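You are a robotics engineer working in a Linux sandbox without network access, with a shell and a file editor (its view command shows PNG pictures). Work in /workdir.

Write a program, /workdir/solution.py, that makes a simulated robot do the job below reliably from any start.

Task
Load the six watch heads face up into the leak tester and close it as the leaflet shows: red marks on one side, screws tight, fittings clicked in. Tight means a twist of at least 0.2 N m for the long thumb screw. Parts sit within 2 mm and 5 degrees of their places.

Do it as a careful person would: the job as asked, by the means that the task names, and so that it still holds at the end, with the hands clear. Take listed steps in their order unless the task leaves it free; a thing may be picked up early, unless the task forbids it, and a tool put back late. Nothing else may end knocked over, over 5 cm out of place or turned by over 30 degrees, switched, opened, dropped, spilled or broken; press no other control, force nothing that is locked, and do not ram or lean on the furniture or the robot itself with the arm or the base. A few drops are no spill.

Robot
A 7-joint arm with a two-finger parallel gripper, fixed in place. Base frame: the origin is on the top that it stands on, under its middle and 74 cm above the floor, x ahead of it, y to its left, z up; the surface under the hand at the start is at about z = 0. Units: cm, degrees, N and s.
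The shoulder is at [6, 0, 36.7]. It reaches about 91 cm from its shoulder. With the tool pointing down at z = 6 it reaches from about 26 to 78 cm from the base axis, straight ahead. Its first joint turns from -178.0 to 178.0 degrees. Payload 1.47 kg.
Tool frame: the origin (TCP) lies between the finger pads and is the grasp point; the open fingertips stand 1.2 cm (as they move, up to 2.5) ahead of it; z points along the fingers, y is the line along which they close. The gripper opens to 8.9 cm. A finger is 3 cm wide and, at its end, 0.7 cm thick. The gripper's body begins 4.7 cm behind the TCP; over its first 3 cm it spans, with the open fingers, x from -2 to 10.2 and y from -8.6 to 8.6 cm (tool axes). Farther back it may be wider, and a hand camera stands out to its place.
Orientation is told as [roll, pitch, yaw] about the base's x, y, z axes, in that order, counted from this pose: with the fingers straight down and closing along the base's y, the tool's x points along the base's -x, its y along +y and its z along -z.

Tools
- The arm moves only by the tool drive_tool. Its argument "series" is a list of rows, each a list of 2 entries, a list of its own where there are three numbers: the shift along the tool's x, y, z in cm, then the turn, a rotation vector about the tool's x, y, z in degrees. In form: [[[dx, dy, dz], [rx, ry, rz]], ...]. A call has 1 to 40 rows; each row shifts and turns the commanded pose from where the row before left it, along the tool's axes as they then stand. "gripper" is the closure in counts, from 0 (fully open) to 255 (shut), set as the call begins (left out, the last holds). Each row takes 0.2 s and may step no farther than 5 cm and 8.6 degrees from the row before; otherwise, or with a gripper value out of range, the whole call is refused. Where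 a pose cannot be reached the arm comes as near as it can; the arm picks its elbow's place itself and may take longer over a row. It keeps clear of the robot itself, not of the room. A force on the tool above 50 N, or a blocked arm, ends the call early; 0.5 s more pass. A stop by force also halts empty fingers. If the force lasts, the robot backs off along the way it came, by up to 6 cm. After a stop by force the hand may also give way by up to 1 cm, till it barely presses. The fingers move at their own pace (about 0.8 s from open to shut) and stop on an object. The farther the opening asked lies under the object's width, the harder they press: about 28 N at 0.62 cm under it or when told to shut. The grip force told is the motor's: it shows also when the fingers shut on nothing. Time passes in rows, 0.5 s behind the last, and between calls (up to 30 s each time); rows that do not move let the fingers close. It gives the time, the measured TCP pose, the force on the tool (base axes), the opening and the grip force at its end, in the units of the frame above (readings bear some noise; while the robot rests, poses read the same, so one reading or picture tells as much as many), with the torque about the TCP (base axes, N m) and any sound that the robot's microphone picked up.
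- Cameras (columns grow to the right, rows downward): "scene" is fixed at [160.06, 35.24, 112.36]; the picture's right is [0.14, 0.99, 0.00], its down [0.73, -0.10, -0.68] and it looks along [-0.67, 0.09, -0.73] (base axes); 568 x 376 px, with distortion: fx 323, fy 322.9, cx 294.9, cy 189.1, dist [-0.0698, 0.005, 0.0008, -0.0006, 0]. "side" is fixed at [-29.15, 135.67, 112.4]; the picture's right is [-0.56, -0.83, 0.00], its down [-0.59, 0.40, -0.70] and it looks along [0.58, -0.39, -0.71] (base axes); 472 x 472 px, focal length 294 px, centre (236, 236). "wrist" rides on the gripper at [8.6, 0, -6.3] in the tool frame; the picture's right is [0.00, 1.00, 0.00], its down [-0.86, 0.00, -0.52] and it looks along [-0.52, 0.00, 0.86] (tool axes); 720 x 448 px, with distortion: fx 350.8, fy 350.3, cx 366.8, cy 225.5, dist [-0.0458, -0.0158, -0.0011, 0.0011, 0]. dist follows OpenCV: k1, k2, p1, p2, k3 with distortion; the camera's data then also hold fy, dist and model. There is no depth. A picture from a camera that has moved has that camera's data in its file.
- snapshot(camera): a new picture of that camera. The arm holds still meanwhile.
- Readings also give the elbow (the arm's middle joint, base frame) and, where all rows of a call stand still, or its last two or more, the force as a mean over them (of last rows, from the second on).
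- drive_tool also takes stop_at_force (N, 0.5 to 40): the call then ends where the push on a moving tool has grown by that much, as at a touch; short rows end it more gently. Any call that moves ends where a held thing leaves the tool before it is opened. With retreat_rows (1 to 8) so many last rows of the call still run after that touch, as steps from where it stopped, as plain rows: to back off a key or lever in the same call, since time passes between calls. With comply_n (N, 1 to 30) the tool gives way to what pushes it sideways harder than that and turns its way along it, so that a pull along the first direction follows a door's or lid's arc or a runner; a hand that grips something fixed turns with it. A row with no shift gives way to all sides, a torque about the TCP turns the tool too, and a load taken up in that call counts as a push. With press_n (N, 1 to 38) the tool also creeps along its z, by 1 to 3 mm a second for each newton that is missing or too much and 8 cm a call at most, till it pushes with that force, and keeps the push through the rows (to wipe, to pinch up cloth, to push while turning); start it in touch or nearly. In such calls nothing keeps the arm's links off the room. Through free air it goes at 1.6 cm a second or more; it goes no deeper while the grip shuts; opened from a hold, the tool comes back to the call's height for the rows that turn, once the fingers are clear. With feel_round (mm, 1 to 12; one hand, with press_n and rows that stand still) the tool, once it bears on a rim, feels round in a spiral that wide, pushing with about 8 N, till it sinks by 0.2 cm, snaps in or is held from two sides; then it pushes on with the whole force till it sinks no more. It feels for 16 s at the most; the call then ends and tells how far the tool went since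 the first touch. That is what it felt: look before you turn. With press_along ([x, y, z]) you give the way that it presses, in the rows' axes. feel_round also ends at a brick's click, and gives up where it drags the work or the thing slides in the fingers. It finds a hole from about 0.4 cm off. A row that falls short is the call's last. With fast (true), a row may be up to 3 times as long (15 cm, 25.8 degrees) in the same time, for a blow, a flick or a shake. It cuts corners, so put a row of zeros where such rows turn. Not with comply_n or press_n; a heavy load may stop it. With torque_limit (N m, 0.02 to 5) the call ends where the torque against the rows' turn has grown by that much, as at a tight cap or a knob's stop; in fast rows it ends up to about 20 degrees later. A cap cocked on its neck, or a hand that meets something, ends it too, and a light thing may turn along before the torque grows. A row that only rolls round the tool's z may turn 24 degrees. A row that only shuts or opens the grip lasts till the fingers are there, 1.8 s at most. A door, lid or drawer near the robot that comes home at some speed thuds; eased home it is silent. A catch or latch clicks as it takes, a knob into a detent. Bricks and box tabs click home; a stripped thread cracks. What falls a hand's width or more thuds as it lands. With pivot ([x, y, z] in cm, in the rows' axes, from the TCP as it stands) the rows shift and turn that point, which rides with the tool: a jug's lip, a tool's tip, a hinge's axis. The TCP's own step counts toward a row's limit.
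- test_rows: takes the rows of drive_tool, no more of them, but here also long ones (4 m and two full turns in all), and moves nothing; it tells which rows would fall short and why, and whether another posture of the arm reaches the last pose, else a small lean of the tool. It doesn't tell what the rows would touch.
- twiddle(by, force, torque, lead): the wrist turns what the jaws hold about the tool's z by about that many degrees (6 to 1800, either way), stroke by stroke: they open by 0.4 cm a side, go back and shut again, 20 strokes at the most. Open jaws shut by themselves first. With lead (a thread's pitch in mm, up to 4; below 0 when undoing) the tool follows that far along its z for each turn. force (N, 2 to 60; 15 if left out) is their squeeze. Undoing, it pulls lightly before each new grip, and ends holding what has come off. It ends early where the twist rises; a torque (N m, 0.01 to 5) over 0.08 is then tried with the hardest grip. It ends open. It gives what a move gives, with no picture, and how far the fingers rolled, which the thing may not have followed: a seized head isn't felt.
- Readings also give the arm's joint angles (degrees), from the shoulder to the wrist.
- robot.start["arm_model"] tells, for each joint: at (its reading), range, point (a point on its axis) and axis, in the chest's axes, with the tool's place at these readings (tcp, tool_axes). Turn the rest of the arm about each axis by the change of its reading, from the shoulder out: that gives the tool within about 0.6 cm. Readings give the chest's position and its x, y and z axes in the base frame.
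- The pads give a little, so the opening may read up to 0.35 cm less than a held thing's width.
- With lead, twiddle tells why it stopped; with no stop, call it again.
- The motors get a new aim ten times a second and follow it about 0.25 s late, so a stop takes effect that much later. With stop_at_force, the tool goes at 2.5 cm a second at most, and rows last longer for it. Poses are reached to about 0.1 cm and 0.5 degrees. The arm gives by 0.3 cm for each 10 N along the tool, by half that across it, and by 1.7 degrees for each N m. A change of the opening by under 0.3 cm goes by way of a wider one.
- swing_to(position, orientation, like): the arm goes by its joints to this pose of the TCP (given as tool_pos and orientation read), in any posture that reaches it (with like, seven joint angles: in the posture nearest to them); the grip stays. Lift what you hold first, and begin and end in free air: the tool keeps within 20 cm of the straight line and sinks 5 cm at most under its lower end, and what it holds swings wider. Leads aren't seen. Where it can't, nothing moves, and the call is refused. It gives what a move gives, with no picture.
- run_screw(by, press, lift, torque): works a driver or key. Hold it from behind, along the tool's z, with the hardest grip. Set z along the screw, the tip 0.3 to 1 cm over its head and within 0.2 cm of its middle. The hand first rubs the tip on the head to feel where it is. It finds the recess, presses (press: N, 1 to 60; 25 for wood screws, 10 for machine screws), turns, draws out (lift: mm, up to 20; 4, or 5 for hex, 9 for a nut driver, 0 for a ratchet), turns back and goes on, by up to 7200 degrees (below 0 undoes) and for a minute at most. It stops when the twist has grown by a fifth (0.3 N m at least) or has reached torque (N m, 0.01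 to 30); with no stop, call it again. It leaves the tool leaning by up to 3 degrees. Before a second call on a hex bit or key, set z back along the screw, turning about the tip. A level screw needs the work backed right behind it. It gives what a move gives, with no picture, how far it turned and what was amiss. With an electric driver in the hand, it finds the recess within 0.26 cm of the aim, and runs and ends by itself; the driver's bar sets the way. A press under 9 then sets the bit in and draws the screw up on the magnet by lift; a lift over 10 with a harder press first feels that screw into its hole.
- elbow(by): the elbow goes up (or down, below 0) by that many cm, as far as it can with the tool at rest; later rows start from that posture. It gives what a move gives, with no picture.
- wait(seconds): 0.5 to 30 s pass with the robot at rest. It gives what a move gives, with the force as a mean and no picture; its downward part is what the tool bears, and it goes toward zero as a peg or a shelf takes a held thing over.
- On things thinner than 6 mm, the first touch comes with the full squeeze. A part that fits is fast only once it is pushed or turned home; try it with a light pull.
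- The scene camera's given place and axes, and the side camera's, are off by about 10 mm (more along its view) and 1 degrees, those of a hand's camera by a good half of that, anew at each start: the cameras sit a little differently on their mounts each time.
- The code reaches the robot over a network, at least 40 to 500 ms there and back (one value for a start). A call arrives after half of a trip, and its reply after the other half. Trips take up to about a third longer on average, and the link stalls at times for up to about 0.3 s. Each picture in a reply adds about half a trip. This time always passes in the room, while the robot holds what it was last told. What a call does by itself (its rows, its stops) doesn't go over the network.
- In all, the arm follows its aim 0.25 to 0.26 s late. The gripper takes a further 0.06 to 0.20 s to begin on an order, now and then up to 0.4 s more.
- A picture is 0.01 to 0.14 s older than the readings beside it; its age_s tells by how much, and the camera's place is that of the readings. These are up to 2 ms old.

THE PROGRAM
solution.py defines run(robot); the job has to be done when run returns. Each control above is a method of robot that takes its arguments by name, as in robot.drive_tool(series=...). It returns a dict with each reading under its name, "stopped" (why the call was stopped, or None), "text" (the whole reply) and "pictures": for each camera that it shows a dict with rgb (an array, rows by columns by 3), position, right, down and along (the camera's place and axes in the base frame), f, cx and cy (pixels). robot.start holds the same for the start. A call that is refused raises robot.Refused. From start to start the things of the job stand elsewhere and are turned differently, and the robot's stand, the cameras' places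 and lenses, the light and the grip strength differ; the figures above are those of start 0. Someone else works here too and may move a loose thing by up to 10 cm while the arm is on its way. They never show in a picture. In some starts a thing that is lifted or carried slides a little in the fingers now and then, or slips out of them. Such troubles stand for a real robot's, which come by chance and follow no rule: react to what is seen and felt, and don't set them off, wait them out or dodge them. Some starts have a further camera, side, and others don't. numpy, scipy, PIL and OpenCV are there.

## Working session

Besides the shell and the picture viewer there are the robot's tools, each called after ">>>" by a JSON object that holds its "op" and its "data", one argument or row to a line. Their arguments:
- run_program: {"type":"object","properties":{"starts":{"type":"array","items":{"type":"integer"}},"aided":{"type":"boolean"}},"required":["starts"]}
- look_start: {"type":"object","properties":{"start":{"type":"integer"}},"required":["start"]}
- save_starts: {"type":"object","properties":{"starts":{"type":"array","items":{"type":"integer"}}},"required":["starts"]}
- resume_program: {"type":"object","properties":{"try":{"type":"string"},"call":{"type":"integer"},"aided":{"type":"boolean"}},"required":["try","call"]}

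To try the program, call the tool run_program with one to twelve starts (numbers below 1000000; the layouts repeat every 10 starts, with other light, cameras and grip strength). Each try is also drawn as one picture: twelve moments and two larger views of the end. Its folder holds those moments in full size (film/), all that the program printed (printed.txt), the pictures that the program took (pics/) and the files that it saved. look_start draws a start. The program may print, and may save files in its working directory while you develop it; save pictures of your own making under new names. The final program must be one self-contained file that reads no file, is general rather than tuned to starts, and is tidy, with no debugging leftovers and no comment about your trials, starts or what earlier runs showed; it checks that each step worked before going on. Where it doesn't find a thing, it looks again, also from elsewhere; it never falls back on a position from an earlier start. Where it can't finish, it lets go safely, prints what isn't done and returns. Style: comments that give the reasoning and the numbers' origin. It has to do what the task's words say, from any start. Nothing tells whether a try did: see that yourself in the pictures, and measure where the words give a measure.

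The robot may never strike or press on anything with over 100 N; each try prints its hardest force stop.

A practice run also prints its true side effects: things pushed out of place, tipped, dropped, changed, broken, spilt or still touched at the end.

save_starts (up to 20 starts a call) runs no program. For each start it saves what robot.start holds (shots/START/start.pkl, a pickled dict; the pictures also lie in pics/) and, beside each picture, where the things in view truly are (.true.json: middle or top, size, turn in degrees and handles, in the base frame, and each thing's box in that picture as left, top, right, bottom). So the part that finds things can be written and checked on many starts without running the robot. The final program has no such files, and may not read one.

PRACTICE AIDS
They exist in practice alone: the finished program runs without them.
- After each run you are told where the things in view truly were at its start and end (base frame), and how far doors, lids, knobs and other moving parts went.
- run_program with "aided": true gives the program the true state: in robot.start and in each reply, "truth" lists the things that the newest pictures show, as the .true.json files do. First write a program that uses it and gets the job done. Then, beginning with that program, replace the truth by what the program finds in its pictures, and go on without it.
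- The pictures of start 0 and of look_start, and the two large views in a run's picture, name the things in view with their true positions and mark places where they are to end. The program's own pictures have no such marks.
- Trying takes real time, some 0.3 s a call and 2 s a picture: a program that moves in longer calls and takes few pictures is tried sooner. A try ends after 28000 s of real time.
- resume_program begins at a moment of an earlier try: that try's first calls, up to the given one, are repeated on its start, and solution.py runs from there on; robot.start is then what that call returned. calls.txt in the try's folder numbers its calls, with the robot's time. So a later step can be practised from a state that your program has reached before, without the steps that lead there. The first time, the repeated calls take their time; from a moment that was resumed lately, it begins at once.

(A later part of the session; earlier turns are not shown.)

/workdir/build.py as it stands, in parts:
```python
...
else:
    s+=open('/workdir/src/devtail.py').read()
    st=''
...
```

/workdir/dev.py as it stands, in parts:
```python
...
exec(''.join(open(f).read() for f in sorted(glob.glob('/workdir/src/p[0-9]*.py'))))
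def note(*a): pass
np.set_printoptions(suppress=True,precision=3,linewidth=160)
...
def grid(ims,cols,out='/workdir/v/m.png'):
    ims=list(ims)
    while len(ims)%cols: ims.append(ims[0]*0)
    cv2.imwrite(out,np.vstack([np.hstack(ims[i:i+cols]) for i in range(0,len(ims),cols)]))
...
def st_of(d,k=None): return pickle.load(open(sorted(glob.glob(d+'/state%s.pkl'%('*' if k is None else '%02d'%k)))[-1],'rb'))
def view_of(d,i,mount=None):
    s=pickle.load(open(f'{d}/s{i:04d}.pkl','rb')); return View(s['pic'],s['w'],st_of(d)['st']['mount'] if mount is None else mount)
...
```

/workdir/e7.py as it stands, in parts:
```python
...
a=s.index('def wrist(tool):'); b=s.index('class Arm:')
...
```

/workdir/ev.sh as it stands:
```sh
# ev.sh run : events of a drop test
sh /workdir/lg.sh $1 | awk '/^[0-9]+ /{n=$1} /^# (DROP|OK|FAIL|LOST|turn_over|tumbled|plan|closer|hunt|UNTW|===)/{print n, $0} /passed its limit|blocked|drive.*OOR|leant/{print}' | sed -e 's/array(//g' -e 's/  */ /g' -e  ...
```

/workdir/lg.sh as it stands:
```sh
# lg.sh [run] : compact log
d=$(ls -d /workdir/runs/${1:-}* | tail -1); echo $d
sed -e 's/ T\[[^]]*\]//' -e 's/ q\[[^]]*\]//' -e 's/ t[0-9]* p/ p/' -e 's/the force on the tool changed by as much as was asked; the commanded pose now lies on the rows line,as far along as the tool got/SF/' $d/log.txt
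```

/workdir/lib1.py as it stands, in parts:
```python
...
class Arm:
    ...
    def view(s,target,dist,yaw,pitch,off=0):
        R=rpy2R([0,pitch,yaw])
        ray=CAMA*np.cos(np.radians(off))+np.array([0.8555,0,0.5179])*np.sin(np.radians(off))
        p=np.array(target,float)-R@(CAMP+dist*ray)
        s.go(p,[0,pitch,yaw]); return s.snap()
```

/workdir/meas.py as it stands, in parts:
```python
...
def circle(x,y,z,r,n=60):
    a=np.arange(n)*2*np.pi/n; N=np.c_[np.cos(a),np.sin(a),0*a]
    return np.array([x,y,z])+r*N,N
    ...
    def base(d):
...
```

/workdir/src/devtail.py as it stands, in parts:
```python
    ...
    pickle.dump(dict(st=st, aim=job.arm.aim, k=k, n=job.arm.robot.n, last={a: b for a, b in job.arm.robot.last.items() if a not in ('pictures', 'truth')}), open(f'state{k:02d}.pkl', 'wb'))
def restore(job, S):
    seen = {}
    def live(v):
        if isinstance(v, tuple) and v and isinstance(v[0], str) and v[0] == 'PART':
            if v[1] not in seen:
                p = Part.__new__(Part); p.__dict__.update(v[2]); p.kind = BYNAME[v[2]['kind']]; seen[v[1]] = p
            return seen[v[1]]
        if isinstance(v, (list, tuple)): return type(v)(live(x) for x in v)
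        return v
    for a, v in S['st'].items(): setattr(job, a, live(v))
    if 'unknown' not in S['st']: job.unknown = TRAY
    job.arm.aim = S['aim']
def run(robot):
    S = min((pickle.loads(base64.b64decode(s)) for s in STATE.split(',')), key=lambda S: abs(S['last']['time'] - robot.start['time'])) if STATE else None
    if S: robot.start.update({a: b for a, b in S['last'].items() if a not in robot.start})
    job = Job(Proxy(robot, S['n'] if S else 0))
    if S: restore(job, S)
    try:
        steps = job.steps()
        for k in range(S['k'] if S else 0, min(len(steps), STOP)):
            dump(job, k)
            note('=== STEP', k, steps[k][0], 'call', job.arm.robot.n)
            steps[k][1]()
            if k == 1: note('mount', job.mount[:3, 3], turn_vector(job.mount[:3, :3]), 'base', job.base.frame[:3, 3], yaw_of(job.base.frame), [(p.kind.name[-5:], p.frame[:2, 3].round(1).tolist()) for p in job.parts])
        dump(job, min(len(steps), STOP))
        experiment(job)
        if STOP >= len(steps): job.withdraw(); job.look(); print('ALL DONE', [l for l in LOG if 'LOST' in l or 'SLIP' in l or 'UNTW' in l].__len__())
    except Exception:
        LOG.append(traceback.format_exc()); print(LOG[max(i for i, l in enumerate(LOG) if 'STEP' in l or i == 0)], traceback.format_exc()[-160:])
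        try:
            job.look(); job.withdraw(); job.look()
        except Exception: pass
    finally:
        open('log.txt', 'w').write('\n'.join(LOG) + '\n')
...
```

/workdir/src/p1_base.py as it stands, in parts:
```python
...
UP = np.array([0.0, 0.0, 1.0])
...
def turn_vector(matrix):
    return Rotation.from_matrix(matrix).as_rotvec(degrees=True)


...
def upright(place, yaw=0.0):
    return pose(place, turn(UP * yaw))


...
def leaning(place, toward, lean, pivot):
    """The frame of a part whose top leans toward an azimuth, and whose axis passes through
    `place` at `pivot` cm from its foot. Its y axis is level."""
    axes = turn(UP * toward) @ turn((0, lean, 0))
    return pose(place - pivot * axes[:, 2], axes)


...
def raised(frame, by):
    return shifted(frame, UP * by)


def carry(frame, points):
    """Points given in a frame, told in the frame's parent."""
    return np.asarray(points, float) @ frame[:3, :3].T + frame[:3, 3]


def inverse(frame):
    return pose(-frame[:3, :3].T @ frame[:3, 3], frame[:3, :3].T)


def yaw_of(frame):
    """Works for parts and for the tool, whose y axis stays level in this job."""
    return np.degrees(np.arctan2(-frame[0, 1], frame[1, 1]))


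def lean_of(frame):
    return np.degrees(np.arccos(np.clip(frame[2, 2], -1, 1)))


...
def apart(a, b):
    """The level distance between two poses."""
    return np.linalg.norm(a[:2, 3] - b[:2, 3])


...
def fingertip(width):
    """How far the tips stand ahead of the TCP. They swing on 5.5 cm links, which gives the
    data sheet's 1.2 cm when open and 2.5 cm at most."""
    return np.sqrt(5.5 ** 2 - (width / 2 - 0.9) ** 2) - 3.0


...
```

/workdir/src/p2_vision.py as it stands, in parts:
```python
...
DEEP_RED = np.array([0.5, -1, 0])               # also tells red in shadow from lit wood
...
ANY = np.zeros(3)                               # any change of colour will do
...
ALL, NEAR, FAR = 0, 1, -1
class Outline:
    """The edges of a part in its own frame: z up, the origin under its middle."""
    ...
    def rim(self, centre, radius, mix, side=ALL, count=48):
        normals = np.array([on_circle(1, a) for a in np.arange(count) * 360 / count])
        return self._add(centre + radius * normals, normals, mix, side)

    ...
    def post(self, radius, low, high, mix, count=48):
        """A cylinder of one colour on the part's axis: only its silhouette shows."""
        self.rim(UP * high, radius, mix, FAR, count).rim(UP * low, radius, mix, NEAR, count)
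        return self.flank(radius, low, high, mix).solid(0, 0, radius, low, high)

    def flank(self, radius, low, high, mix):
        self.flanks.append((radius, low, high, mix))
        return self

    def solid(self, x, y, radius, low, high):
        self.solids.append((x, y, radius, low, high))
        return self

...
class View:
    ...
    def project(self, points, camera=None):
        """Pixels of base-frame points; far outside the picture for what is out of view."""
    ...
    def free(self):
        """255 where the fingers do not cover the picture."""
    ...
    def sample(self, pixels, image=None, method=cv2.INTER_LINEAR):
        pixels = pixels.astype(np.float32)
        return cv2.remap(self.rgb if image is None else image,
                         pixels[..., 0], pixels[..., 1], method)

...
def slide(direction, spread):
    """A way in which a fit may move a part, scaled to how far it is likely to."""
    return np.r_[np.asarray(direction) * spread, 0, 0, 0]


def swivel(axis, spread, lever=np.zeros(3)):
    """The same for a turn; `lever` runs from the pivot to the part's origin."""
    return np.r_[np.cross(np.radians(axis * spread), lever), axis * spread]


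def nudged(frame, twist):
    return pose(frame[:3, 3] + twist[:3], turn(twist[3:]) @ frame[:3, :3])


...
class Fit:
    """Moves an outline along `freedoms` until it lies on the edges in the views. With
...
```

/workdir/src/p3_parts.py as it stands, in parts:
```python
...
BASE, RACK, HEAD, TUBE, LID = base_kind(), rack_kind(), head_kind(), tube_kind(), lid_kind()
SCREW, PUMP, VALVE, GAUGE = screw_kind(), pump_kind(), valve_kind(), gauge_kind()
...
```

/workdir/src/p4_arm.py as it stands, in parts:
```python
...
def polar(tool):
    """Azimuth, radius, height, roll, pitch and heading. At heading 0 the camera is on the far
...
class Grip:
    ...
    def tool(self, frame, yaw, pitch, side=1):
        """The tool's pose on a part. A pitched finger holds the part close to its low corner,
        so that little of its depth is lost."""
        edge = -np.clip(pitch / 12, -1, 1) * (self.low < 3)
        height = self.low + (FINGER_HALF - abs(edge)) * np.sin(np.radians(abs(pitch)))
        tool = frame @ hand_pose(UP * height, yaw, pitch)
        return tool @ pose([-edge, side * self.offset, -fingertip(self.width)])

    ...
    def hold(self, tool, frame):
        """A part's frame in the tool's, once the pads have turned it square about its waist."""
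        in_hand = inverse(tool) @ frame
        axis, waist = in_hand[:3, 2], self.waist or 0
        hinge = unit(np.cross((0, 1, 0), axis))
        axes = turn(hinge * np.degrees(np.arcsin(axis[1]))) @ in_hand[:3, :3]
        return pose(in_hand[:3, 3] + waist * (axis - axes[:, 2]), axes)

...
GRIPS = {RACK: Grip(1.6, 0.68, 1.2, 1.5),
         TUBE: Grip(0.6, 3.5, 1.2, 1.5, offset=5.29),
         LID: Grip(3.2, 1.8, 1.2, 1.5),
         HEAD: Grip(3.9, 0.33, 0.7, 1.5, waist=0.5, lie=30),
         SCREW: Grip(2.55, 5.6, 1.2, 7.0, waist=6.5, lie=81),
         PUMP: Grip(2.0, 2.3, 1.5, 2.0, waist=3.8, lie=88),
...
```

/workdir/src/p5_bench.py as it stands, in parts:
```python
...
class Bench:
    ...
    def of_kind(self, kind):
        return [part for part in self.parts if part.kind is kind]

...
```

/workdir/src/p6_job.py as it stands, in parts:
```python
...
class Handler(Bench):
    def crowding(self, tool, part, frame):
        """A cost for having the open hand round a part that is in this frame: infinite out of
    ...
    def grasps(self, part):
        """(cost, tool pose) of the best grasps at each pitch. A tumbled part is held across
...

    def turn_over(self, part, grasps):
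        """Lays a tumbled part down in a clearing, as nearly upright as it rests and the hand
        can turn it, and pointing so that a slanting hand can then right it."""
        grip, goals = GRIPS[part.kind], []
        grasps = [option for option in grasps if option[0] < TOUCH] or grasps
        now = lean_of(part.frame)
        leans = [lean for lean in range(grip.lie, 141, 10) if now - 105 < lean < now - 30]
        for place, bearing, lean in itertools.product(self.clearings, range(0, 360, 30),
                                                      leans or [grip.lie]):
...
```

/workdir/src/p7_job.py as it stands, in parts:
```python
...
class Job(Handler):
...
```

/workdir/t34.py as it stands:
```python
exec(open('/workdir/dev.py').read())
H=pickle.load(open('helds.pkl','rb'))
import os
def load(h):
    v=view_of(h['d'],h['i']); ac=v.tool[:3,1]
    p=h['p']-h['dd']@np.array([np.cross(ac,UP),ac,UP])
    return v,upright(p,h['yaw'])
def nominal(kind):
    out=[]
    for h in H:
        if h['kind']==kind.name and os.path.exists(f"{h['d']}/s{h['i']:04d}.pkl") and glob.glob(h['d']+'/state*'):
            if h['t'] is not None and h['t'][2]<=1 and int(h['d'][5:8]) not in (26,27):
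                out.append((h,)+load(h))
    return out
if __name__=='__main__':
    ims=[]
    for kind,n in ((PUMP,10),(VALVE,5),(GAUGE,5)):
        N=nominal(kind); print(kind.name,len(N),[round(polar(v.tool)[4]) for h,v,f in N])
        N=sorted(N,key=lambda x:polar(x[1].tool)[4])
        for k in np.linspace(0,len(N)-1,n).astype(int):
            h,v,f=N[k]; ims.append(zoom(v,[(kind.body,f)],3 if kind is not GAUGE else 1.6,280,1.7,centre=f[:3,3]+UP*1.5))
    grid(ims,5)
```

View /workdir/v/m.png

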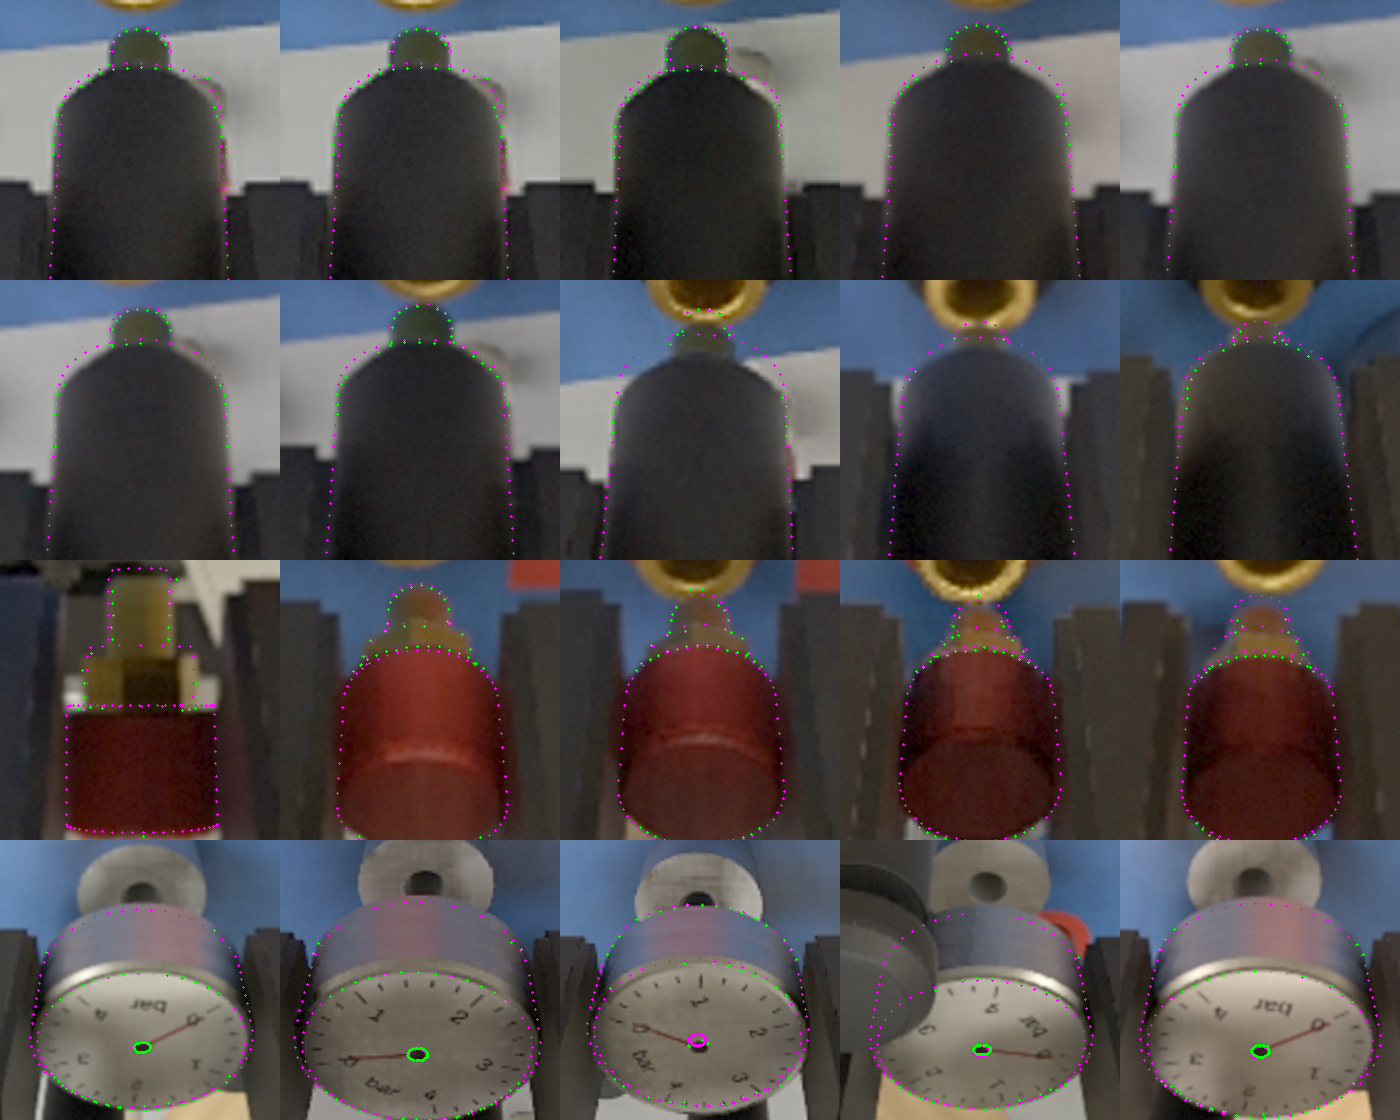

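```bash
cd /workdir && cat > t35.py <<'EOF'
__name__='x'
exec(open('/workdir/t34.py').read())
import sys
def stub(): return Outline().rim(np.zeros(3),0.35,ANY,NEAR,24).flank(0.37,0,0.9,ANY)
OUT={PUMP: stub().rim((0,0,1.2),0.98,ANY,NEAR).flank(1.0,1.2,6.3,ANY).solid(0,0,1.0,1.2,6.3).solid(0,0,1.18,7.1,7.6),
     VALVE: stub().post(0.855,1.56,2.86,DEEP_RED).solid(0,0,0.65,0.9,1.56), GAUGE: GAUGE.bare, SCREW: SCREW.bare}
def tilted(kind,view,frame,sp=6):
    across=view.tool[:3,1]
    lever=frame[:3,3]-carry(view.tool,(0,0,fingertip(view.width)-1))
    fr=[slide(UP,0.3),slide(across,0.05),swivel(across,sp,lever)]
    fits=[Fit(OUT[kind],nudged(frame,slide(UP,-drop)+swivel(across,t,lever)),[view],fr,(5,3,2)) for drop in (0,.4,.8) for t in (0,-7,7,-14,14)]
    return max(fits,key=lambda f:f.score)
def sgn(view,f): return turn_vector(f[:3,:3]@upright((0,0,0),yaw_of(f))[:3,:3].T)@view.tool[:3,1]
for kind in (PUMP,VALVE,GAUGE):
    print(kind.name)
    for h,v,f in nominal(kind)[:12]:
        across=v.tool[:3,1]; lever=f[:3,3]-carry(v.tool,(0,0,fingertip(v.width)-1.3)); row=[]
        for t,d in ((0,0),(10,.6),(-10,.6),(5,.3)):
            bel=nudged(f,slide(UP,d)+swivel(across,t,lever))
            g=tilted(kind,v,bel); e=g.frame[:3,3]-f[:3,3]
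            row.append(f"t{sgn(v,g.frame):5.1f} x{e@np.cross(across,UP):5.2f} z{e[2]:5.2f} m{g.match:.2f} n{g.count}")
        print(h['d'][5:],round(polar(v.tool)[4]),' | '.join(row))
EOF
python3 t35.py
```

```text
hand pump
028_start61 5 t  2.3 x-0.14 z 0.09 m0.85 n34 | t  2.5 x-0.27 z 0.27 m0.94 n33 | t  2.9 x 0.03 z-0.14 m0.88 n34 | t  2.9 x-0.21 z 0.17 m0.88 n33
028_start64 -20 t -1.1 x 0.07 z-0.03 m1.00 n46 | t -1.5 x-0.09 z 0.11 m1.00 n46 | t -0.7 x 0.18 z-0.13 m0.96 n46 | t -0.9 x-0.00 z 0.03 m1.00 n46
028_start68 -15 t -1.2 x 0.08 z-0.02 m0.95 n44 | t -0.7 x-0.14 z 0.20 m0.95 n43 | t  0.0 x 0.14 z-0.10 m0.96 n47 | t -1.0 x 0.00 z 0.06 m0.95 n43
028_start69 -15 t -0.4 x 0.02 z 0.24 m0.97 n40 | t -0.1 x-0.17 z 0.44 m0.97 n39 | t  1.2 x 0.07 z 0.15 m0.98 n42 | t -0.2 x-0.05 z 0.31 m0.97 n40
037_start108 -15 t -1.5 x 0.09 z-0.07 m0.98 n43 | t -1.6 x-0.10 z 0.10 m0.98 n43 | t -1.3 x 0.21 z-0.17 m0.98 n43 | t -1.6 x 0.03 z-0.01 m0.98 n43
039_start108 -15 t -1.5 x 0.10 z-0.02 m1.00 n47 | t -1.9 x-0.08 z 0.16 m1.00 n47 | t -0.9 x 0.18 z-0.10 m1.00 n48 | t -1.3 x 0.02 z 0.06 m1.00 n47
039_start108 0 t  0.0 x-0.00 z 0.10 m1.00 n33 | t  0.7 x-0.19 z 0.31 m1.00 n31 | t  0.7 x 0.13 z-0.08 m1.00 n33 | t  0.6 x-0.08 z 0.19 m1.00 n31
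041_start114 -20 t -1.9 x 0.12 z-0.05 m1.00 n48 | t -2.2 x-0.06 z 0.10 m1.00 n48 | t -1.9 x 0.24 z-0.15 m1.00 n50 | t -1.4 x 0.03 z 0.02 m1.00 n48
bleed valve
028_start60 0 t  0.8 x-0.04 z 0.10 m0.95 n41 | t  6.9 x-0.39 z 0.26 m0.95 n42 | t  2.2 x 0.08 z-0.06 m0.95 n43 | t  7.3 x-0.34 z 0.19 m0.95 n43
028_start61 0 t -2.7 x 0.11 z-0.05 m0.98 n44 | t -3.6 x-0.04 z 0.11 m0.98 n44 | t -1.1 x 0.19 z-0.14 m0.98 n44 | t -3.1 x 0.06 z 0.00 m0.98 n44
028_start62 0 t -2.5 x 0.11 z-0.01 m1.00 n45 | t -4.2 x-0.02 z 0.15 m1.00 n44 | t -2.2 x 0.23 z-0.13 m1.00 n45 | t -2.6 x 0.05 z 0.05 m0.98 n44
028_start63 0 t -2.0 x 0.08 z-0.02 m0.98 n44 | t -3.4 x-0.06 z 0.15 m1.00 n41 | t -1.7 x 0.21 z-0.16 m0.98 n44 | t -2.5 x 0.03 z 0.03 m1.00 n41
028_start64 0 t -2.6 x 0.11 z 0.03 m0.93 n41 | t  5.8 x-0.34 z 0.19 m0.91 n43 | t-10.6 x 0.49 z-0.02 m0.97 n39 | t  6.6 x-0.29 z 0.11 m0.91 n43
028_start65 0 t -3.4 x 0.14 z 0.06 m1.00 n41 | t  6.4 x-0.36 z 0.20 m0.89 n44 | t -2.4 x 0.24 z-0.05 m0.96 n45 | t -3.8 x 0.09 z 0.12 m1.00 n41
028_start67 0 t -2.1 x 0.09 z 0.01 m0.95 n42 | t  6.7 x-0.36 z 0.14 m0.93 n45 | t -1.7 x 0.21 z-0.11 m0.93 n46 | t -1.2 x-0.01 z 0.07 m0.93 n44
028_start68 0 t -1.9 x 0.08 z-0.09 m0.98 n42 | t  6.1 x-0.36 z 0.08 m0.93 n44 | t -0.4 x 0.17 z-0.21 m0.95 n44 | t  5.3 x-0.26 z 0.00 m0.95 n43
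028_start69 0 t -3.0 x 0.12 z 0.15 m0.98 n41 | t  0.6 x-0.17 z 0.31 m0.93 n41 | t -1.8 x 0.21 z 0.03 m0.98 n42 | t  1.3 x-0.10 z 0.21 m0.95 n41
034_start67 -44 t  0.8 x-0.03 z 0.09 m1.00 n40 | t  0.4 x-0.11 z 0.09 m1.00 n40 | t  3.9 x 0.11 z 0.09 m1.00 n42 | t  1.7 x-0.09 z 0.09 m1.00 n40
039_start102 0 t -3.3 x 0.13 z 0.03 m0.98 n42 | t -5.3 x 0.01 z 0.20 m0.95 n40 | t -2.5 x 0.23 z-0.10 m1.00 n43 | t -3.7 x 0.08 z 0.09 m0.98 n41
039_start102 0 t -2.6 x 0.11 z-0.00 m0.93 n43 | t 11.6 x-0.53 z 0.17 m0.85 n47 | t -1.1 x 0.19 z-0.12 m0.89 n44 | t -3.1 x 0.06 z 0.05 m0.93 n42
pressure gauge
028_start60 0 t  0.5 x-0.02 z 0.08 m0.90 n80 | t  1.3 x-0.20 z 0.20 m0.93 n80 | t -0.5 x 0.17 z-0.05 m0.89 n81 | t  0.8 x-0.08 z 0.12 m0.89 n80
028_start61 0 t -0.1 x 0.00 z-0.03 m0.77 n81 | t  0.8 x-0.19 z 0.07 m0.75 n80 | t -1.0 x 0.19 z-0.12 m0.77 n81 | t  0.3 x-0.06 z 0.00 m0.77 n81
028_start62 0 t  0.8 x-0.03 z-0.07 m0.81 n80 | t  1.6 x-0.21 z 0.03 m0.82 n80 | t -0.3 x 0.17 z-0.19 m0.84 n82 | t  1.0 x-0.09 z-0.04 m0.81 n80
028_start63 0 t -0.0 x 0.00 z 0.00 m0.90 n80 | t  1.1 x-0.20 z 0.11 m0.91 n80 | t -1.2 x 0.20 z-0.10 m0.93 n81 | t  0.4 x-0.07 z 0.04 m0.90 n80
028_start64 0 t -2.4 x 0.10 z 0.10 m0.88 n81 | t -1.6 x-0.10 z 0.24 m0.89 n81 | t -3.4 x 0.27 z 0.01 m0.83 n81 | t -1.8 x 0.02 z 0.14 m0.89 n81
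028_start65 0 t -0.0 x 0.00 z 0.04 m0.89 n82 | t  0.9 x-0.19 z 0.15 m0.91 n80 | t -1.0 x 0.19 z-0.07 m0.89 n82 | t  0.3 x-0.06 z 0.08 m0.91 n80
028_start67 0 t -0.4 x 0.02 z 0.01 m0.91 n80 | t  0.9 x-0.19 z 0.11 m0.91 n79 | t -1.5 x 0.21 z-0.09 m0.93 n82 | t -0.0 x-0.05 z 0.04 m0.91 n80
028_start68 0 t -1.3 x 0.06 z-0.02 m0.91 n80 | t  0.0 x-0.16 z 0.10 m0.92 n79 | t -2.4 x 0.24 z-0.13 m0.90 n80 | t -0.9 x-0.02 z 0.02 m0.92 n79
028_start69 0 t  0.1 x-0.00 z 0.18 m0.80 n81 | t -0.1 x-0.15 z 0.31 m0.83 n81 | t -0.4 x 0.17 z 0.04 m0.79 n81 | t  0.1 x-0.06 z 0.22 m0.88 n81
033_start65 0 t  0.9 x-0.04 z-0.09 m0.93 n80 | t  1.7 x-0.22 z 0.01 m0.91 n79 | t -0.3 x 0.16 z-0.20 m0.90 n81 | t  1.1 x-0.10 z-0.06 m0.91 n80
039_start102 0 t  0.8 x-0.04 z 0.05 m0.79 n81 | t  1.8 x-0.22 z 0.16 m0.79 n81 | t -0.8 x 0.19 z-0.07 m0.78 n83 | t  1.5 x-0.12 z 0.08 m0.79 n81
039_start102 0 t  1.6 x-0.07 z 0.03 m0.80 n81 | t  2.3 x-0.24 z 0.15 m0.80 n80 | t  0.4 x 0.14 z-0.10 m0.79 n82 | t  1.8 x-0.13 z 0.07 m0.80 n80
```

```bash
cd /workdir && sh lg.sh 038_start102 | sed -n '/STEP 6/,/STEP 7/p' | grep -E '^# (plan|held|LOST|DROP|turn|seat|SLIP)|#T long' | sed -e 's/array(//g;s/np.float64//g' | cut -c1-140 | awk 'NR>4' | head -48; python3 - <<'EOF'
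import json,glob
for s in range(10):
    for f in glob.glob(f'/workdir/shots/{s}/pics/*scene*.true.json'):
        t=json.load(open(f)); t=t['things'] if isinstance(t,dict) else t
        print(s,[(x['centre'],x.get('yaw'),x.get('size')) for x in t if 'leaflet' in x['name']],[(x['centre'],x.get('yaw')) for x in t if 'tester base' in x['name']])
EOF
```

```text
# plan thumb screw 0.02 [-29.69  59.13   8.89   0.     0.    -0.31]
#T long thumb screw [28.9, -41.5, 12.2] yaw -32.0 tilt 1 z [8.6, 15.8]
# held <[ 28.95 -41.51   8.73] y-29.2 l0.0 m0.96 n79> [0.04 0.04 0.06] [-0.   -0.33  0.  ]
# DROP thumb screw
# SLIP thumb screw [[ 28.91, -41.34,   0.  ])]
# LOST thumb screw
#T long thumb screw [28.8, -41.5, 5.3] yaw -26.0 tilt 3 z [1.7, 8.9]
# seat thumb screw <[ 28.96 -41.57   1.81] y0.7 l0.0 m0.89 n100> 0.74
# plan thumb screw 5.44 [-61.06  47.46   9.82   0.     0.    21.06]
#T long thumb screw [28.7, -41.2, 12.3] yaw -44.0 tilt 3 z [8.7, 16.0]
# held <[ 28.95 -41.56   8.95] y-19.5 l0.7 m0.54 n83> [-0.11  0.09  0.23] [0.   0.96 0.  ]
#T long thumb screw [28.6, -41.1, 10.8] yaw -44.0 tilt 5 z [7.1, 14.4]
# held <[ 28.79 -41.3    7.39] y-19.5 l0.9 m0.66 n83> [0.08 0.02 0.  ] [-0.   -0.76  0.  ]
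#T long thumb screw [28.8, -41.1, 10.7] yaw -44.0 tilt 5 z [7.1, 14.4]
# held <[ 28.86 -41.22   7.37] y-19.5 l2.2 m0.69 n81> [0.2  0.01 0.  ] [-0.   -1.81  0.  ]
# held <[ 28.87 -41.18   7.38] y-19.6 l2.6 m0.85 n78> [ 0.25 -0.03 -0.  ] [-0.   -2.28 -0.  ]
#T long thumb screw [28.8, -41.1, 10.8] yaw -44.0 tilt 2 z [7.2, 14.4]
# held <[ 28.8  -41.08   7.37] y-19.5 l1.9 m0.92 n76> [ 0.18 -0.01 -0.  ] [-0.  -1.6 -0. ]
#T long thumb screw [39.4, -30.6, 5.8] yaw -11.0 tilt 0 z [2.3, 9.4]
#T long thumb screw [28.5, -41.3, 5.8] yaw -47.0 tilt 0 z [2.3, 9.4]
# seat thumb screw <[ 39.32 -41.31   2.66] y0.3 l0.0 m0.13 n100> 0.11
# plan thumb screw 0.02 [-27.37  64.16   8.89   0.     0.    -2.63]
#T long thumb screw [39.5, -41.1, 12.3] yaw -22.0 tilt 0 z [8.7, 15.9]
# held <[ 39.5  -41.08   8.86] y-19.9 l0.4 m1.00 n82> [0.06 0.01 0.08] [-0.   -0.51 -0.  ]
#T long thumb screw [39.4, -41.3, 5.8] yaw -18.0 tilt 0 z [2.3, 9.4]
# plan thumb screw 0.03 [-25.4   69.27   8.89   0.     0.    -4.6 ]
#T long thumb screw [28.7, -30.4, 12.3] yaw -22.0 tilt 1 z [8.7, 15.9]
# held <[ 28.75 -30.38   8.82] y-19.6 l0.9 m0.92 n79> [ 0.09 -0.02  0.07] [-0.   -0.78  0.  ]
#T long thumb screw [28.6, -30.5, 5.8] yaw -20.0 tilt 0 z [2.3, 9.4]
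0 [] []
1 [] []
2 [] []
3 [] []
4 [([52.7, -39.6, 13.3], -171.0, [42.0, 19.3, 26.5])] []
5 [] []
6 [] []
7 [] []
8 [] []
9 [] []
```

```bash
cd /workdir && cat > t36.py <<'EOF'
exec(open('/workdir/dev.py').read())
ims=[]
ds=[f'runs/028_start{s}' for s in range(60,70)]+sorted(glob.glob('runs/035_*'))+sorted(glob.glob('runs/023_*'))+sorted(glob.glob('runs/041_*'))
def leaflet_foot(base,views):
    feet=[base@upright((0,y,0),yaw) for y in np.arange(15,28,0.25) for yaw in range(-20,21)]
    strips=np.array([carry(foot,[(x,y,max(y,0)*1.4) for y in (-0.4,0.3) for x in range(-10,11)]) for foot in feet])
    score=np.zeros(len(feet))
    for view in views:
        pixels=view.project(strips)
        shows=(view.sample(pixels,view.free())==255).reshape(len(feet),2,-1).all(axis=1)
        rgb=view.sample(pixels)
        tone=(rgb[...,2]/(rgb[...,0]+5)).reshape(len(feet),2,-1)
        score+=np.sum(np.clip((tone[:,1]-tone[:,0])/0.15,-1,1)*shows,axis=1)
    k=np.argmax(score); far=[s for s,f in zip(score,feet) if apart(f,feet[k])>1.5]
    return feet[k],score[k],max(far)
for d in ds:
    S=st_of(d,2)['st']; base=S['base'][2]['frame']; n=st_of(d,2)['n']
    V=[view_of(d,int(f[-8:-4]),S['mount']) for f in sorted(glob.glob(d+'/s[0-9]*.pkl')) if int(f[-8:-4])<=n]
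    t=time.time()
    f,s,o=leaflet_foot(base,V[-4:]); g=inverse(base)@f
    f2,s2,o2=leaflet_foot(base,V[-10:-4]); g2=inverse(base)@f2
    print(d[5:],len(V),'survey',round(g[1,3],2),round(yaw_of(g)),round(s),round(o),'| calib',round(g2[1,3],2),round(yaw_of(g2)),round(s2),round(o2),round(time.time()-t,1))
    if len(ims)<10 and d[-1] in '012567':
        v=V[-10]; im=v.rgb[:,:,::-1].astype(np.uint8).copy()
        for p in v.project(carry(f2,[(x,y,y*1.37) for x in range(-20,21) for y in (0,)])): cv2.circle(im,(int(p[0]),int(p[1])),2,(255,0,255),-1)
        ims.append(cv2.resize(im,None,fx=.6,fy=.6))
grid(ims,3)
EOF
python3 t36.py
```

```text
028_start60 11 survey 18.75 -4 32 18 | calib 18.5 -3 69 35 0.2
028_start61 11 survey 16.5 9 26 11 | calib 16.5 10 99 27 0.2
028_start62 11 survey 16.5 2 31 11 | calib 16.25 3 92 30 0.1
028_start63 11 survey 17.5 -10 33 14 | calib 17.75 -9 75 35 0.1
028_start64 11 survey 21.25 7 32 10 | calib 21.25 7 70 23 0.2
028_start65 11 survey 18.25 -3 10 4 | calib 18.5 -4 67 29 0.2
028_start66 11 survey 20.75 -14 34 10 | calib 20.75 -14 59 18 0.2
028_start67 11 survey 22.75 15 14 10 | calib 22.75 15 66 20 0.1
028_start68 11 survey 20.5 -2 32 11 | calib 20.25 -1 64 21 0.2
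028_start69 12 survey 19.25 3 34 10 | calib 19.25 3 72 21 0.2
035_start74 11 survey 21.0 9 34 10 | calib 21.0 9 71 34 0.2
035_start81 11 survey 16.5 9 31 11 | calib 16.5 10 96 27 0.2
035_start95 11 survey 18.25 -3 10 5 | calib 18.5 -5 65 26 0.2
035_start97 11 survey 23.0 15 15 10 | calib 23.0 14 46 21 0.2
023_start40 11 survey 18.75 -4 31 18 | calib 18.75 -4 69 34 0.2
023_start41 11 survey 16.5 10 36 14 | calib 16.5 10 97 31 0.1
023_start42 11 survey 16.5 4 31 10 | calib 16.5 4 92 28 0.1
023_start43 11 survey 17.25 -11 39 20 | calib 17.25 -11 86 43 0.2
023_start44 12 survey 21.0 8 25 10 | calib 21.0 9 58 23 0.2
023_start45 11 survey 19.0 -7 13 5 | calib 18.75 -4 62 27 0.2
023_start46 11 survey 21.0 -16 26 10 | calib 20.75 -14 61 16 0.2
023_start47 11 survey 23.0 18 15 13 | calib 22.75 15 61 18 0.2
023_start48 11 survey 20.25 -1 28 9 | calib 20.5 -1 64 23 0.2
023_start49 11 survey 19.25 3 33 11 | calib 19.25 3 76 24 0.2
041_start112 11 survey 16.5 5 36 12 | calib 16.75 3 91 26 0.1
041_start114 11 survey 21.25 7 30 9 | calib 21.25 8 72 26 0.2
041_start116 15 survey 20.75 -12 9 7 | calib 20.75 -12 38 14 0.2
```

View /workdir/v/m.png

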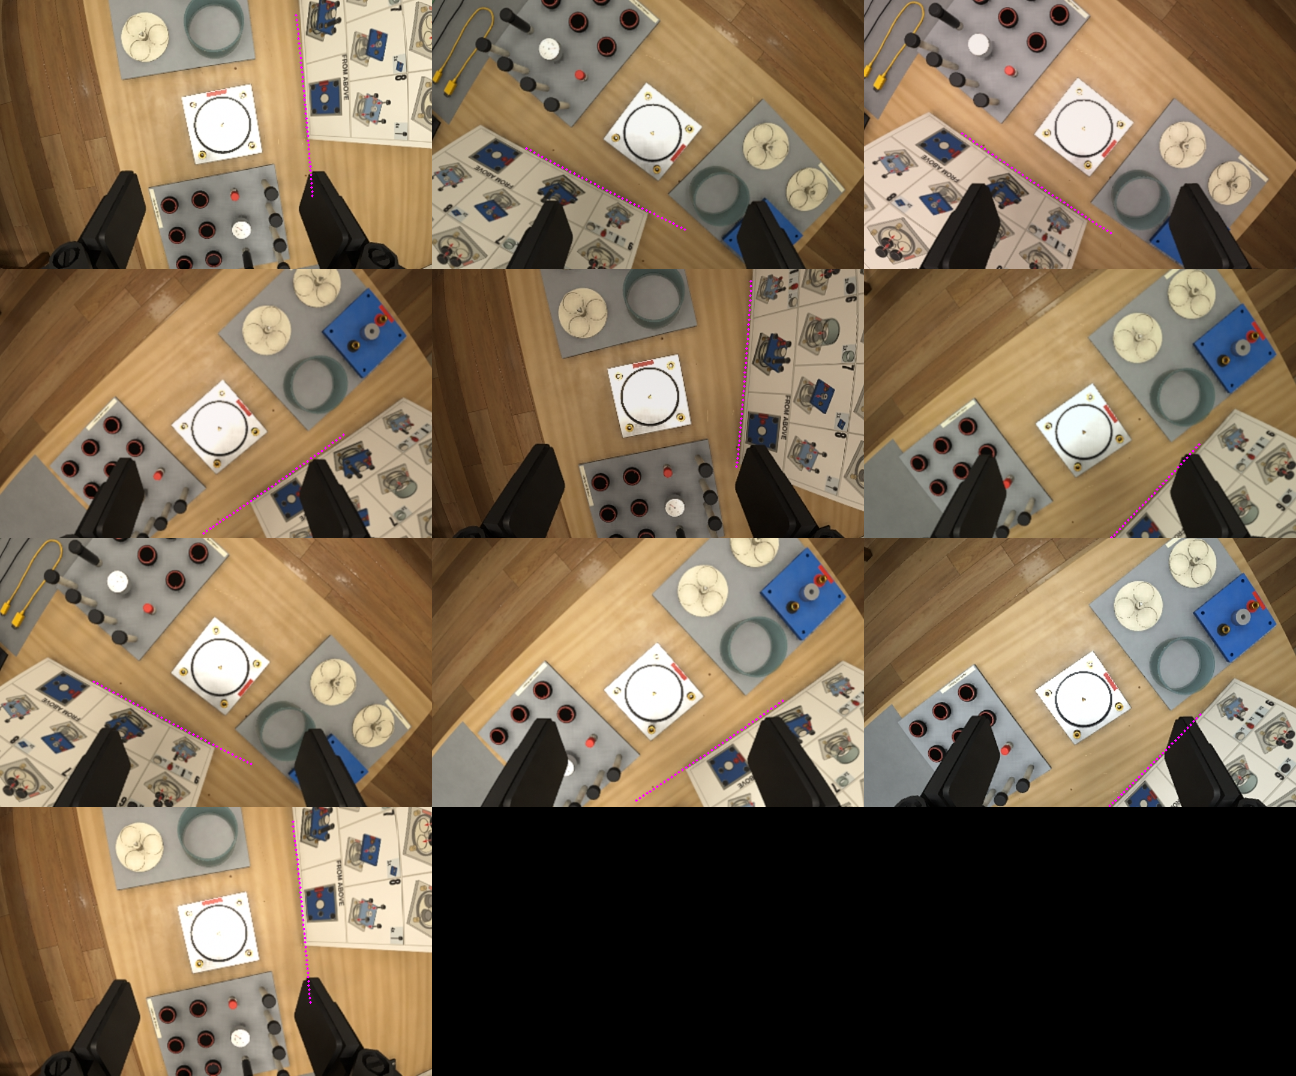

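```bash
cd /workdir && cat > off.py <<'EOF'
# offline job with a saved state
exec(open('/workdir/dev.py').read())
_t=open('/workdir/src/devtail.py').read(); exec(_t[_t.index('BYNAME'):_t.index('def note')]); exec(_t[_t.index('def restore'):_t.index('def run(')])
class Stop(Exception): pass
def job_at(d,k):
    S=st_of(d,k)
    class R: start=S['last']
    j=Job(R); restore(j,S); return j
def try_turn(j,part):
    res={}
    def n(*a):
        if a[0]=='turn_over': res['cost']=a[1]
    globals()['note']=n
    def take(p,g):
        res['grasp']=g; j.in_hand=GRIPS[p.kind].hold(g,p.frame)
    def travel(t): res['place']=raised(t,-2); raise Stop
    j.take,j.lift,j.travel=take,lambda:None,travel
    t=time.time()
    try: j.turn_over(part,j.grasps(part))
    except Stop: pass
    g=res['place']@j.in_hand
    return f"cost {res['cost']:.0f} grasp {polar(res['grasp']).round()} c{j.crowding(res['grasp'],part,part.frame):.0f} place {polar(res['place']).round()} c{j.crowding(res['place'],part,g):.0f} lean {lean_of(g):.0f} at {carry(inverse(j.base.frame),g[:3,3]).round()} {time.time()-t:.0f}s"
EOF
cat > t37.py <<'EOF'
exec(open('/workdir/off.py').read())
for d in ('runs/041_start112','runs/041_start114','runs/028_start65','runs/028_start67'):
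  for k in (2,4):
    for p in ((-4.3,-11.8,1.03),(28,-10.6,1.63),(2,13,1.03)):
        j=job_at(d,k)
        if k==2 and p[0]==28: continue
        head=j.of_kind(HEAD)[0]; head.fitted=False; head.frame=leaning(carry(j.base.frame,p),20,178,0)
        print(d[5:],k,p[:2],try_turn(j,head))
EOF
python3 t37.py
```

```text
041_start112 2 (-4.3, -11.8) cost 275 grasp [ -63.   54.    3.    0.   50. -117.] c37 place [-64.  58.   3.  -0. -28.   0.] c18 lean 100 at [ -4. -14.   2.] 4s
041_start112 2 (2, 13) cost 282 grasp [-39.  38.   3.   0.  55. 109.] c48 place [-64.  57.   3.   0. -26.  -0.] c14 lean 100 at [ -4. -14.   2.] 3s
041_start112 4 (-4.3, -11.8) cost 275 grasp [ -63.   54.    3.    0.   50. -117.] c38 place [-64.  58.   3.  -0. -28.   0.] c18 lean 100 at [ -4. -14.   2.] 6s
041_start112 4 (28, -10.6) cost 275 grasp [-40.  72.   3.   0.  55.  -0.] c42 place [-64.  57.   3.  -0. -26.   0.] c14 lean 100 at [ -4. -14.   2.] 5s
041_start112 4 (2, 13) cost 283 grasp [-39.  38.   3.   0.  55. 109.] c50 place [-64.  57.   3.   0. -26.  -0.] c14 lean 100 at [ -4. -14.   2.] 4s
041_start114 2 (-4.3, -11.8) cost 266 grasp [   4.   50.    3.    0.   55. -114.] c47 place [  6.  47.   3.   0. -34.  -0.] c19 lean 90 at [ -0. -14.   2.] 2s
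041_start114 2 (2, 13) cost 264 grasp [ -26.   49.    3.    0.   50. -114.] c38 place [  6.  48.   3.   0. -38.  -0.] c27 lean 90 at [ -0. -14.   2.] 2s
041_start114 4 (-4.3, -11.8) cost 266 grasp [   4.   50.    3.    0.   55. -114.] c47 place [  6.  47.   3.   0. -34.  -0.] c19 lean 90 at [ -0. -14.   2.] 3s
041_start114 4 (28, -10.6) cost 263 grasp [   9.   18.    3.    0.   60. -119.] c56 place [  6.  48.   3.   0. -39.  -0.] c27 lean 80 at [ -0. -14.   2.] 2s
041_start114 4 (2, 13) cost 264 grasp [ -26.   49.    3.    0.   50. -114.] c38 place [  6.  48.   3.   0. -38.  -0.] c27 lean 90 at [ -0. -14.   2.] 2s
028_start65 2 (-4.3, -11.8) cost 263 grasp [ -35.   52.    3.    0.   50. -115.] c37 place [-27.  51.   3.   0. -38.  -0.] c26 lean 90 at [  4. -14.   2.] 3s
028_start65 2 (2, 13) cost 262 grasp [ -53.   30.    3.   -0.   60. -117.] c57 place [-27.  51.   3.  -0. -38.   0.] c25 lean 80 at [  4. -14.   2.] 3s
028_start65 4 (-4.3, -11.8) cost 263 grasp [ -35.   52.    3.    0.   50. -115.] c37 place [-27.  51.   3.   0. -38.  -0.] c26 lean 90 at [  4. -14.   2.] 4s
028_start65 4 (28, -10.6) cost 265 grasp [   4.   41.    3.    0.   60. -114.] c58 place [-27.  52.   3.   0. -39.  -0.] c27 lean 80 at [  4. -14.   2.] 5s
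028_start65 4 (2, 13) cost 264 grasp [ -53.   30.    3.    0.   50. -117.] c38 place [-27.  51.   3.  -0. -38.   0.] c26 lean 90 at [  4. -14.   2.] 3s
028_start67 2 (-4.3, -11.8) cost 266 grasp [  15.   51.    3.   -0.   55. -115.] c47 place [ 20.  53.   3.   0. -34.  -0.] c19 lean 90 at [ -0. -14.   2.] 3s
028_start67 2 (2, 13) cost 265 grasp [   1.   28.    3.    0.   60. -111.] c59 place [ 24.  51.   3.   0. -39.  -0.] c27 lean 80 at [  4. -14.   2.] 3s
028_start67 4 (-4.3, -11.8) cost 266 grasp [  15.   51.    3.   -0.   55. -115.] c47 place [ 24.  51.   3.   0. -34.  -0.] c19 lean 90 at [  4. -14.   2.] 5s
028_start67 4 (28, -10.6) cost 264 grasp [ 52.  43.   3.   0.  50. 118.] c37 place [ 24.  51.   3.  -0. -38.   0.] c27 lean 90 at [  4. -14.   2.] 4s
028_start67 4 (2, 13) cost 267 grasp [   1.   28.    3.    0.   55. -111.] c49 place [ 24.  51.   3.   0. -34.  -0.] c19 lean 90 at [  4. -14.   2.] 4s
```

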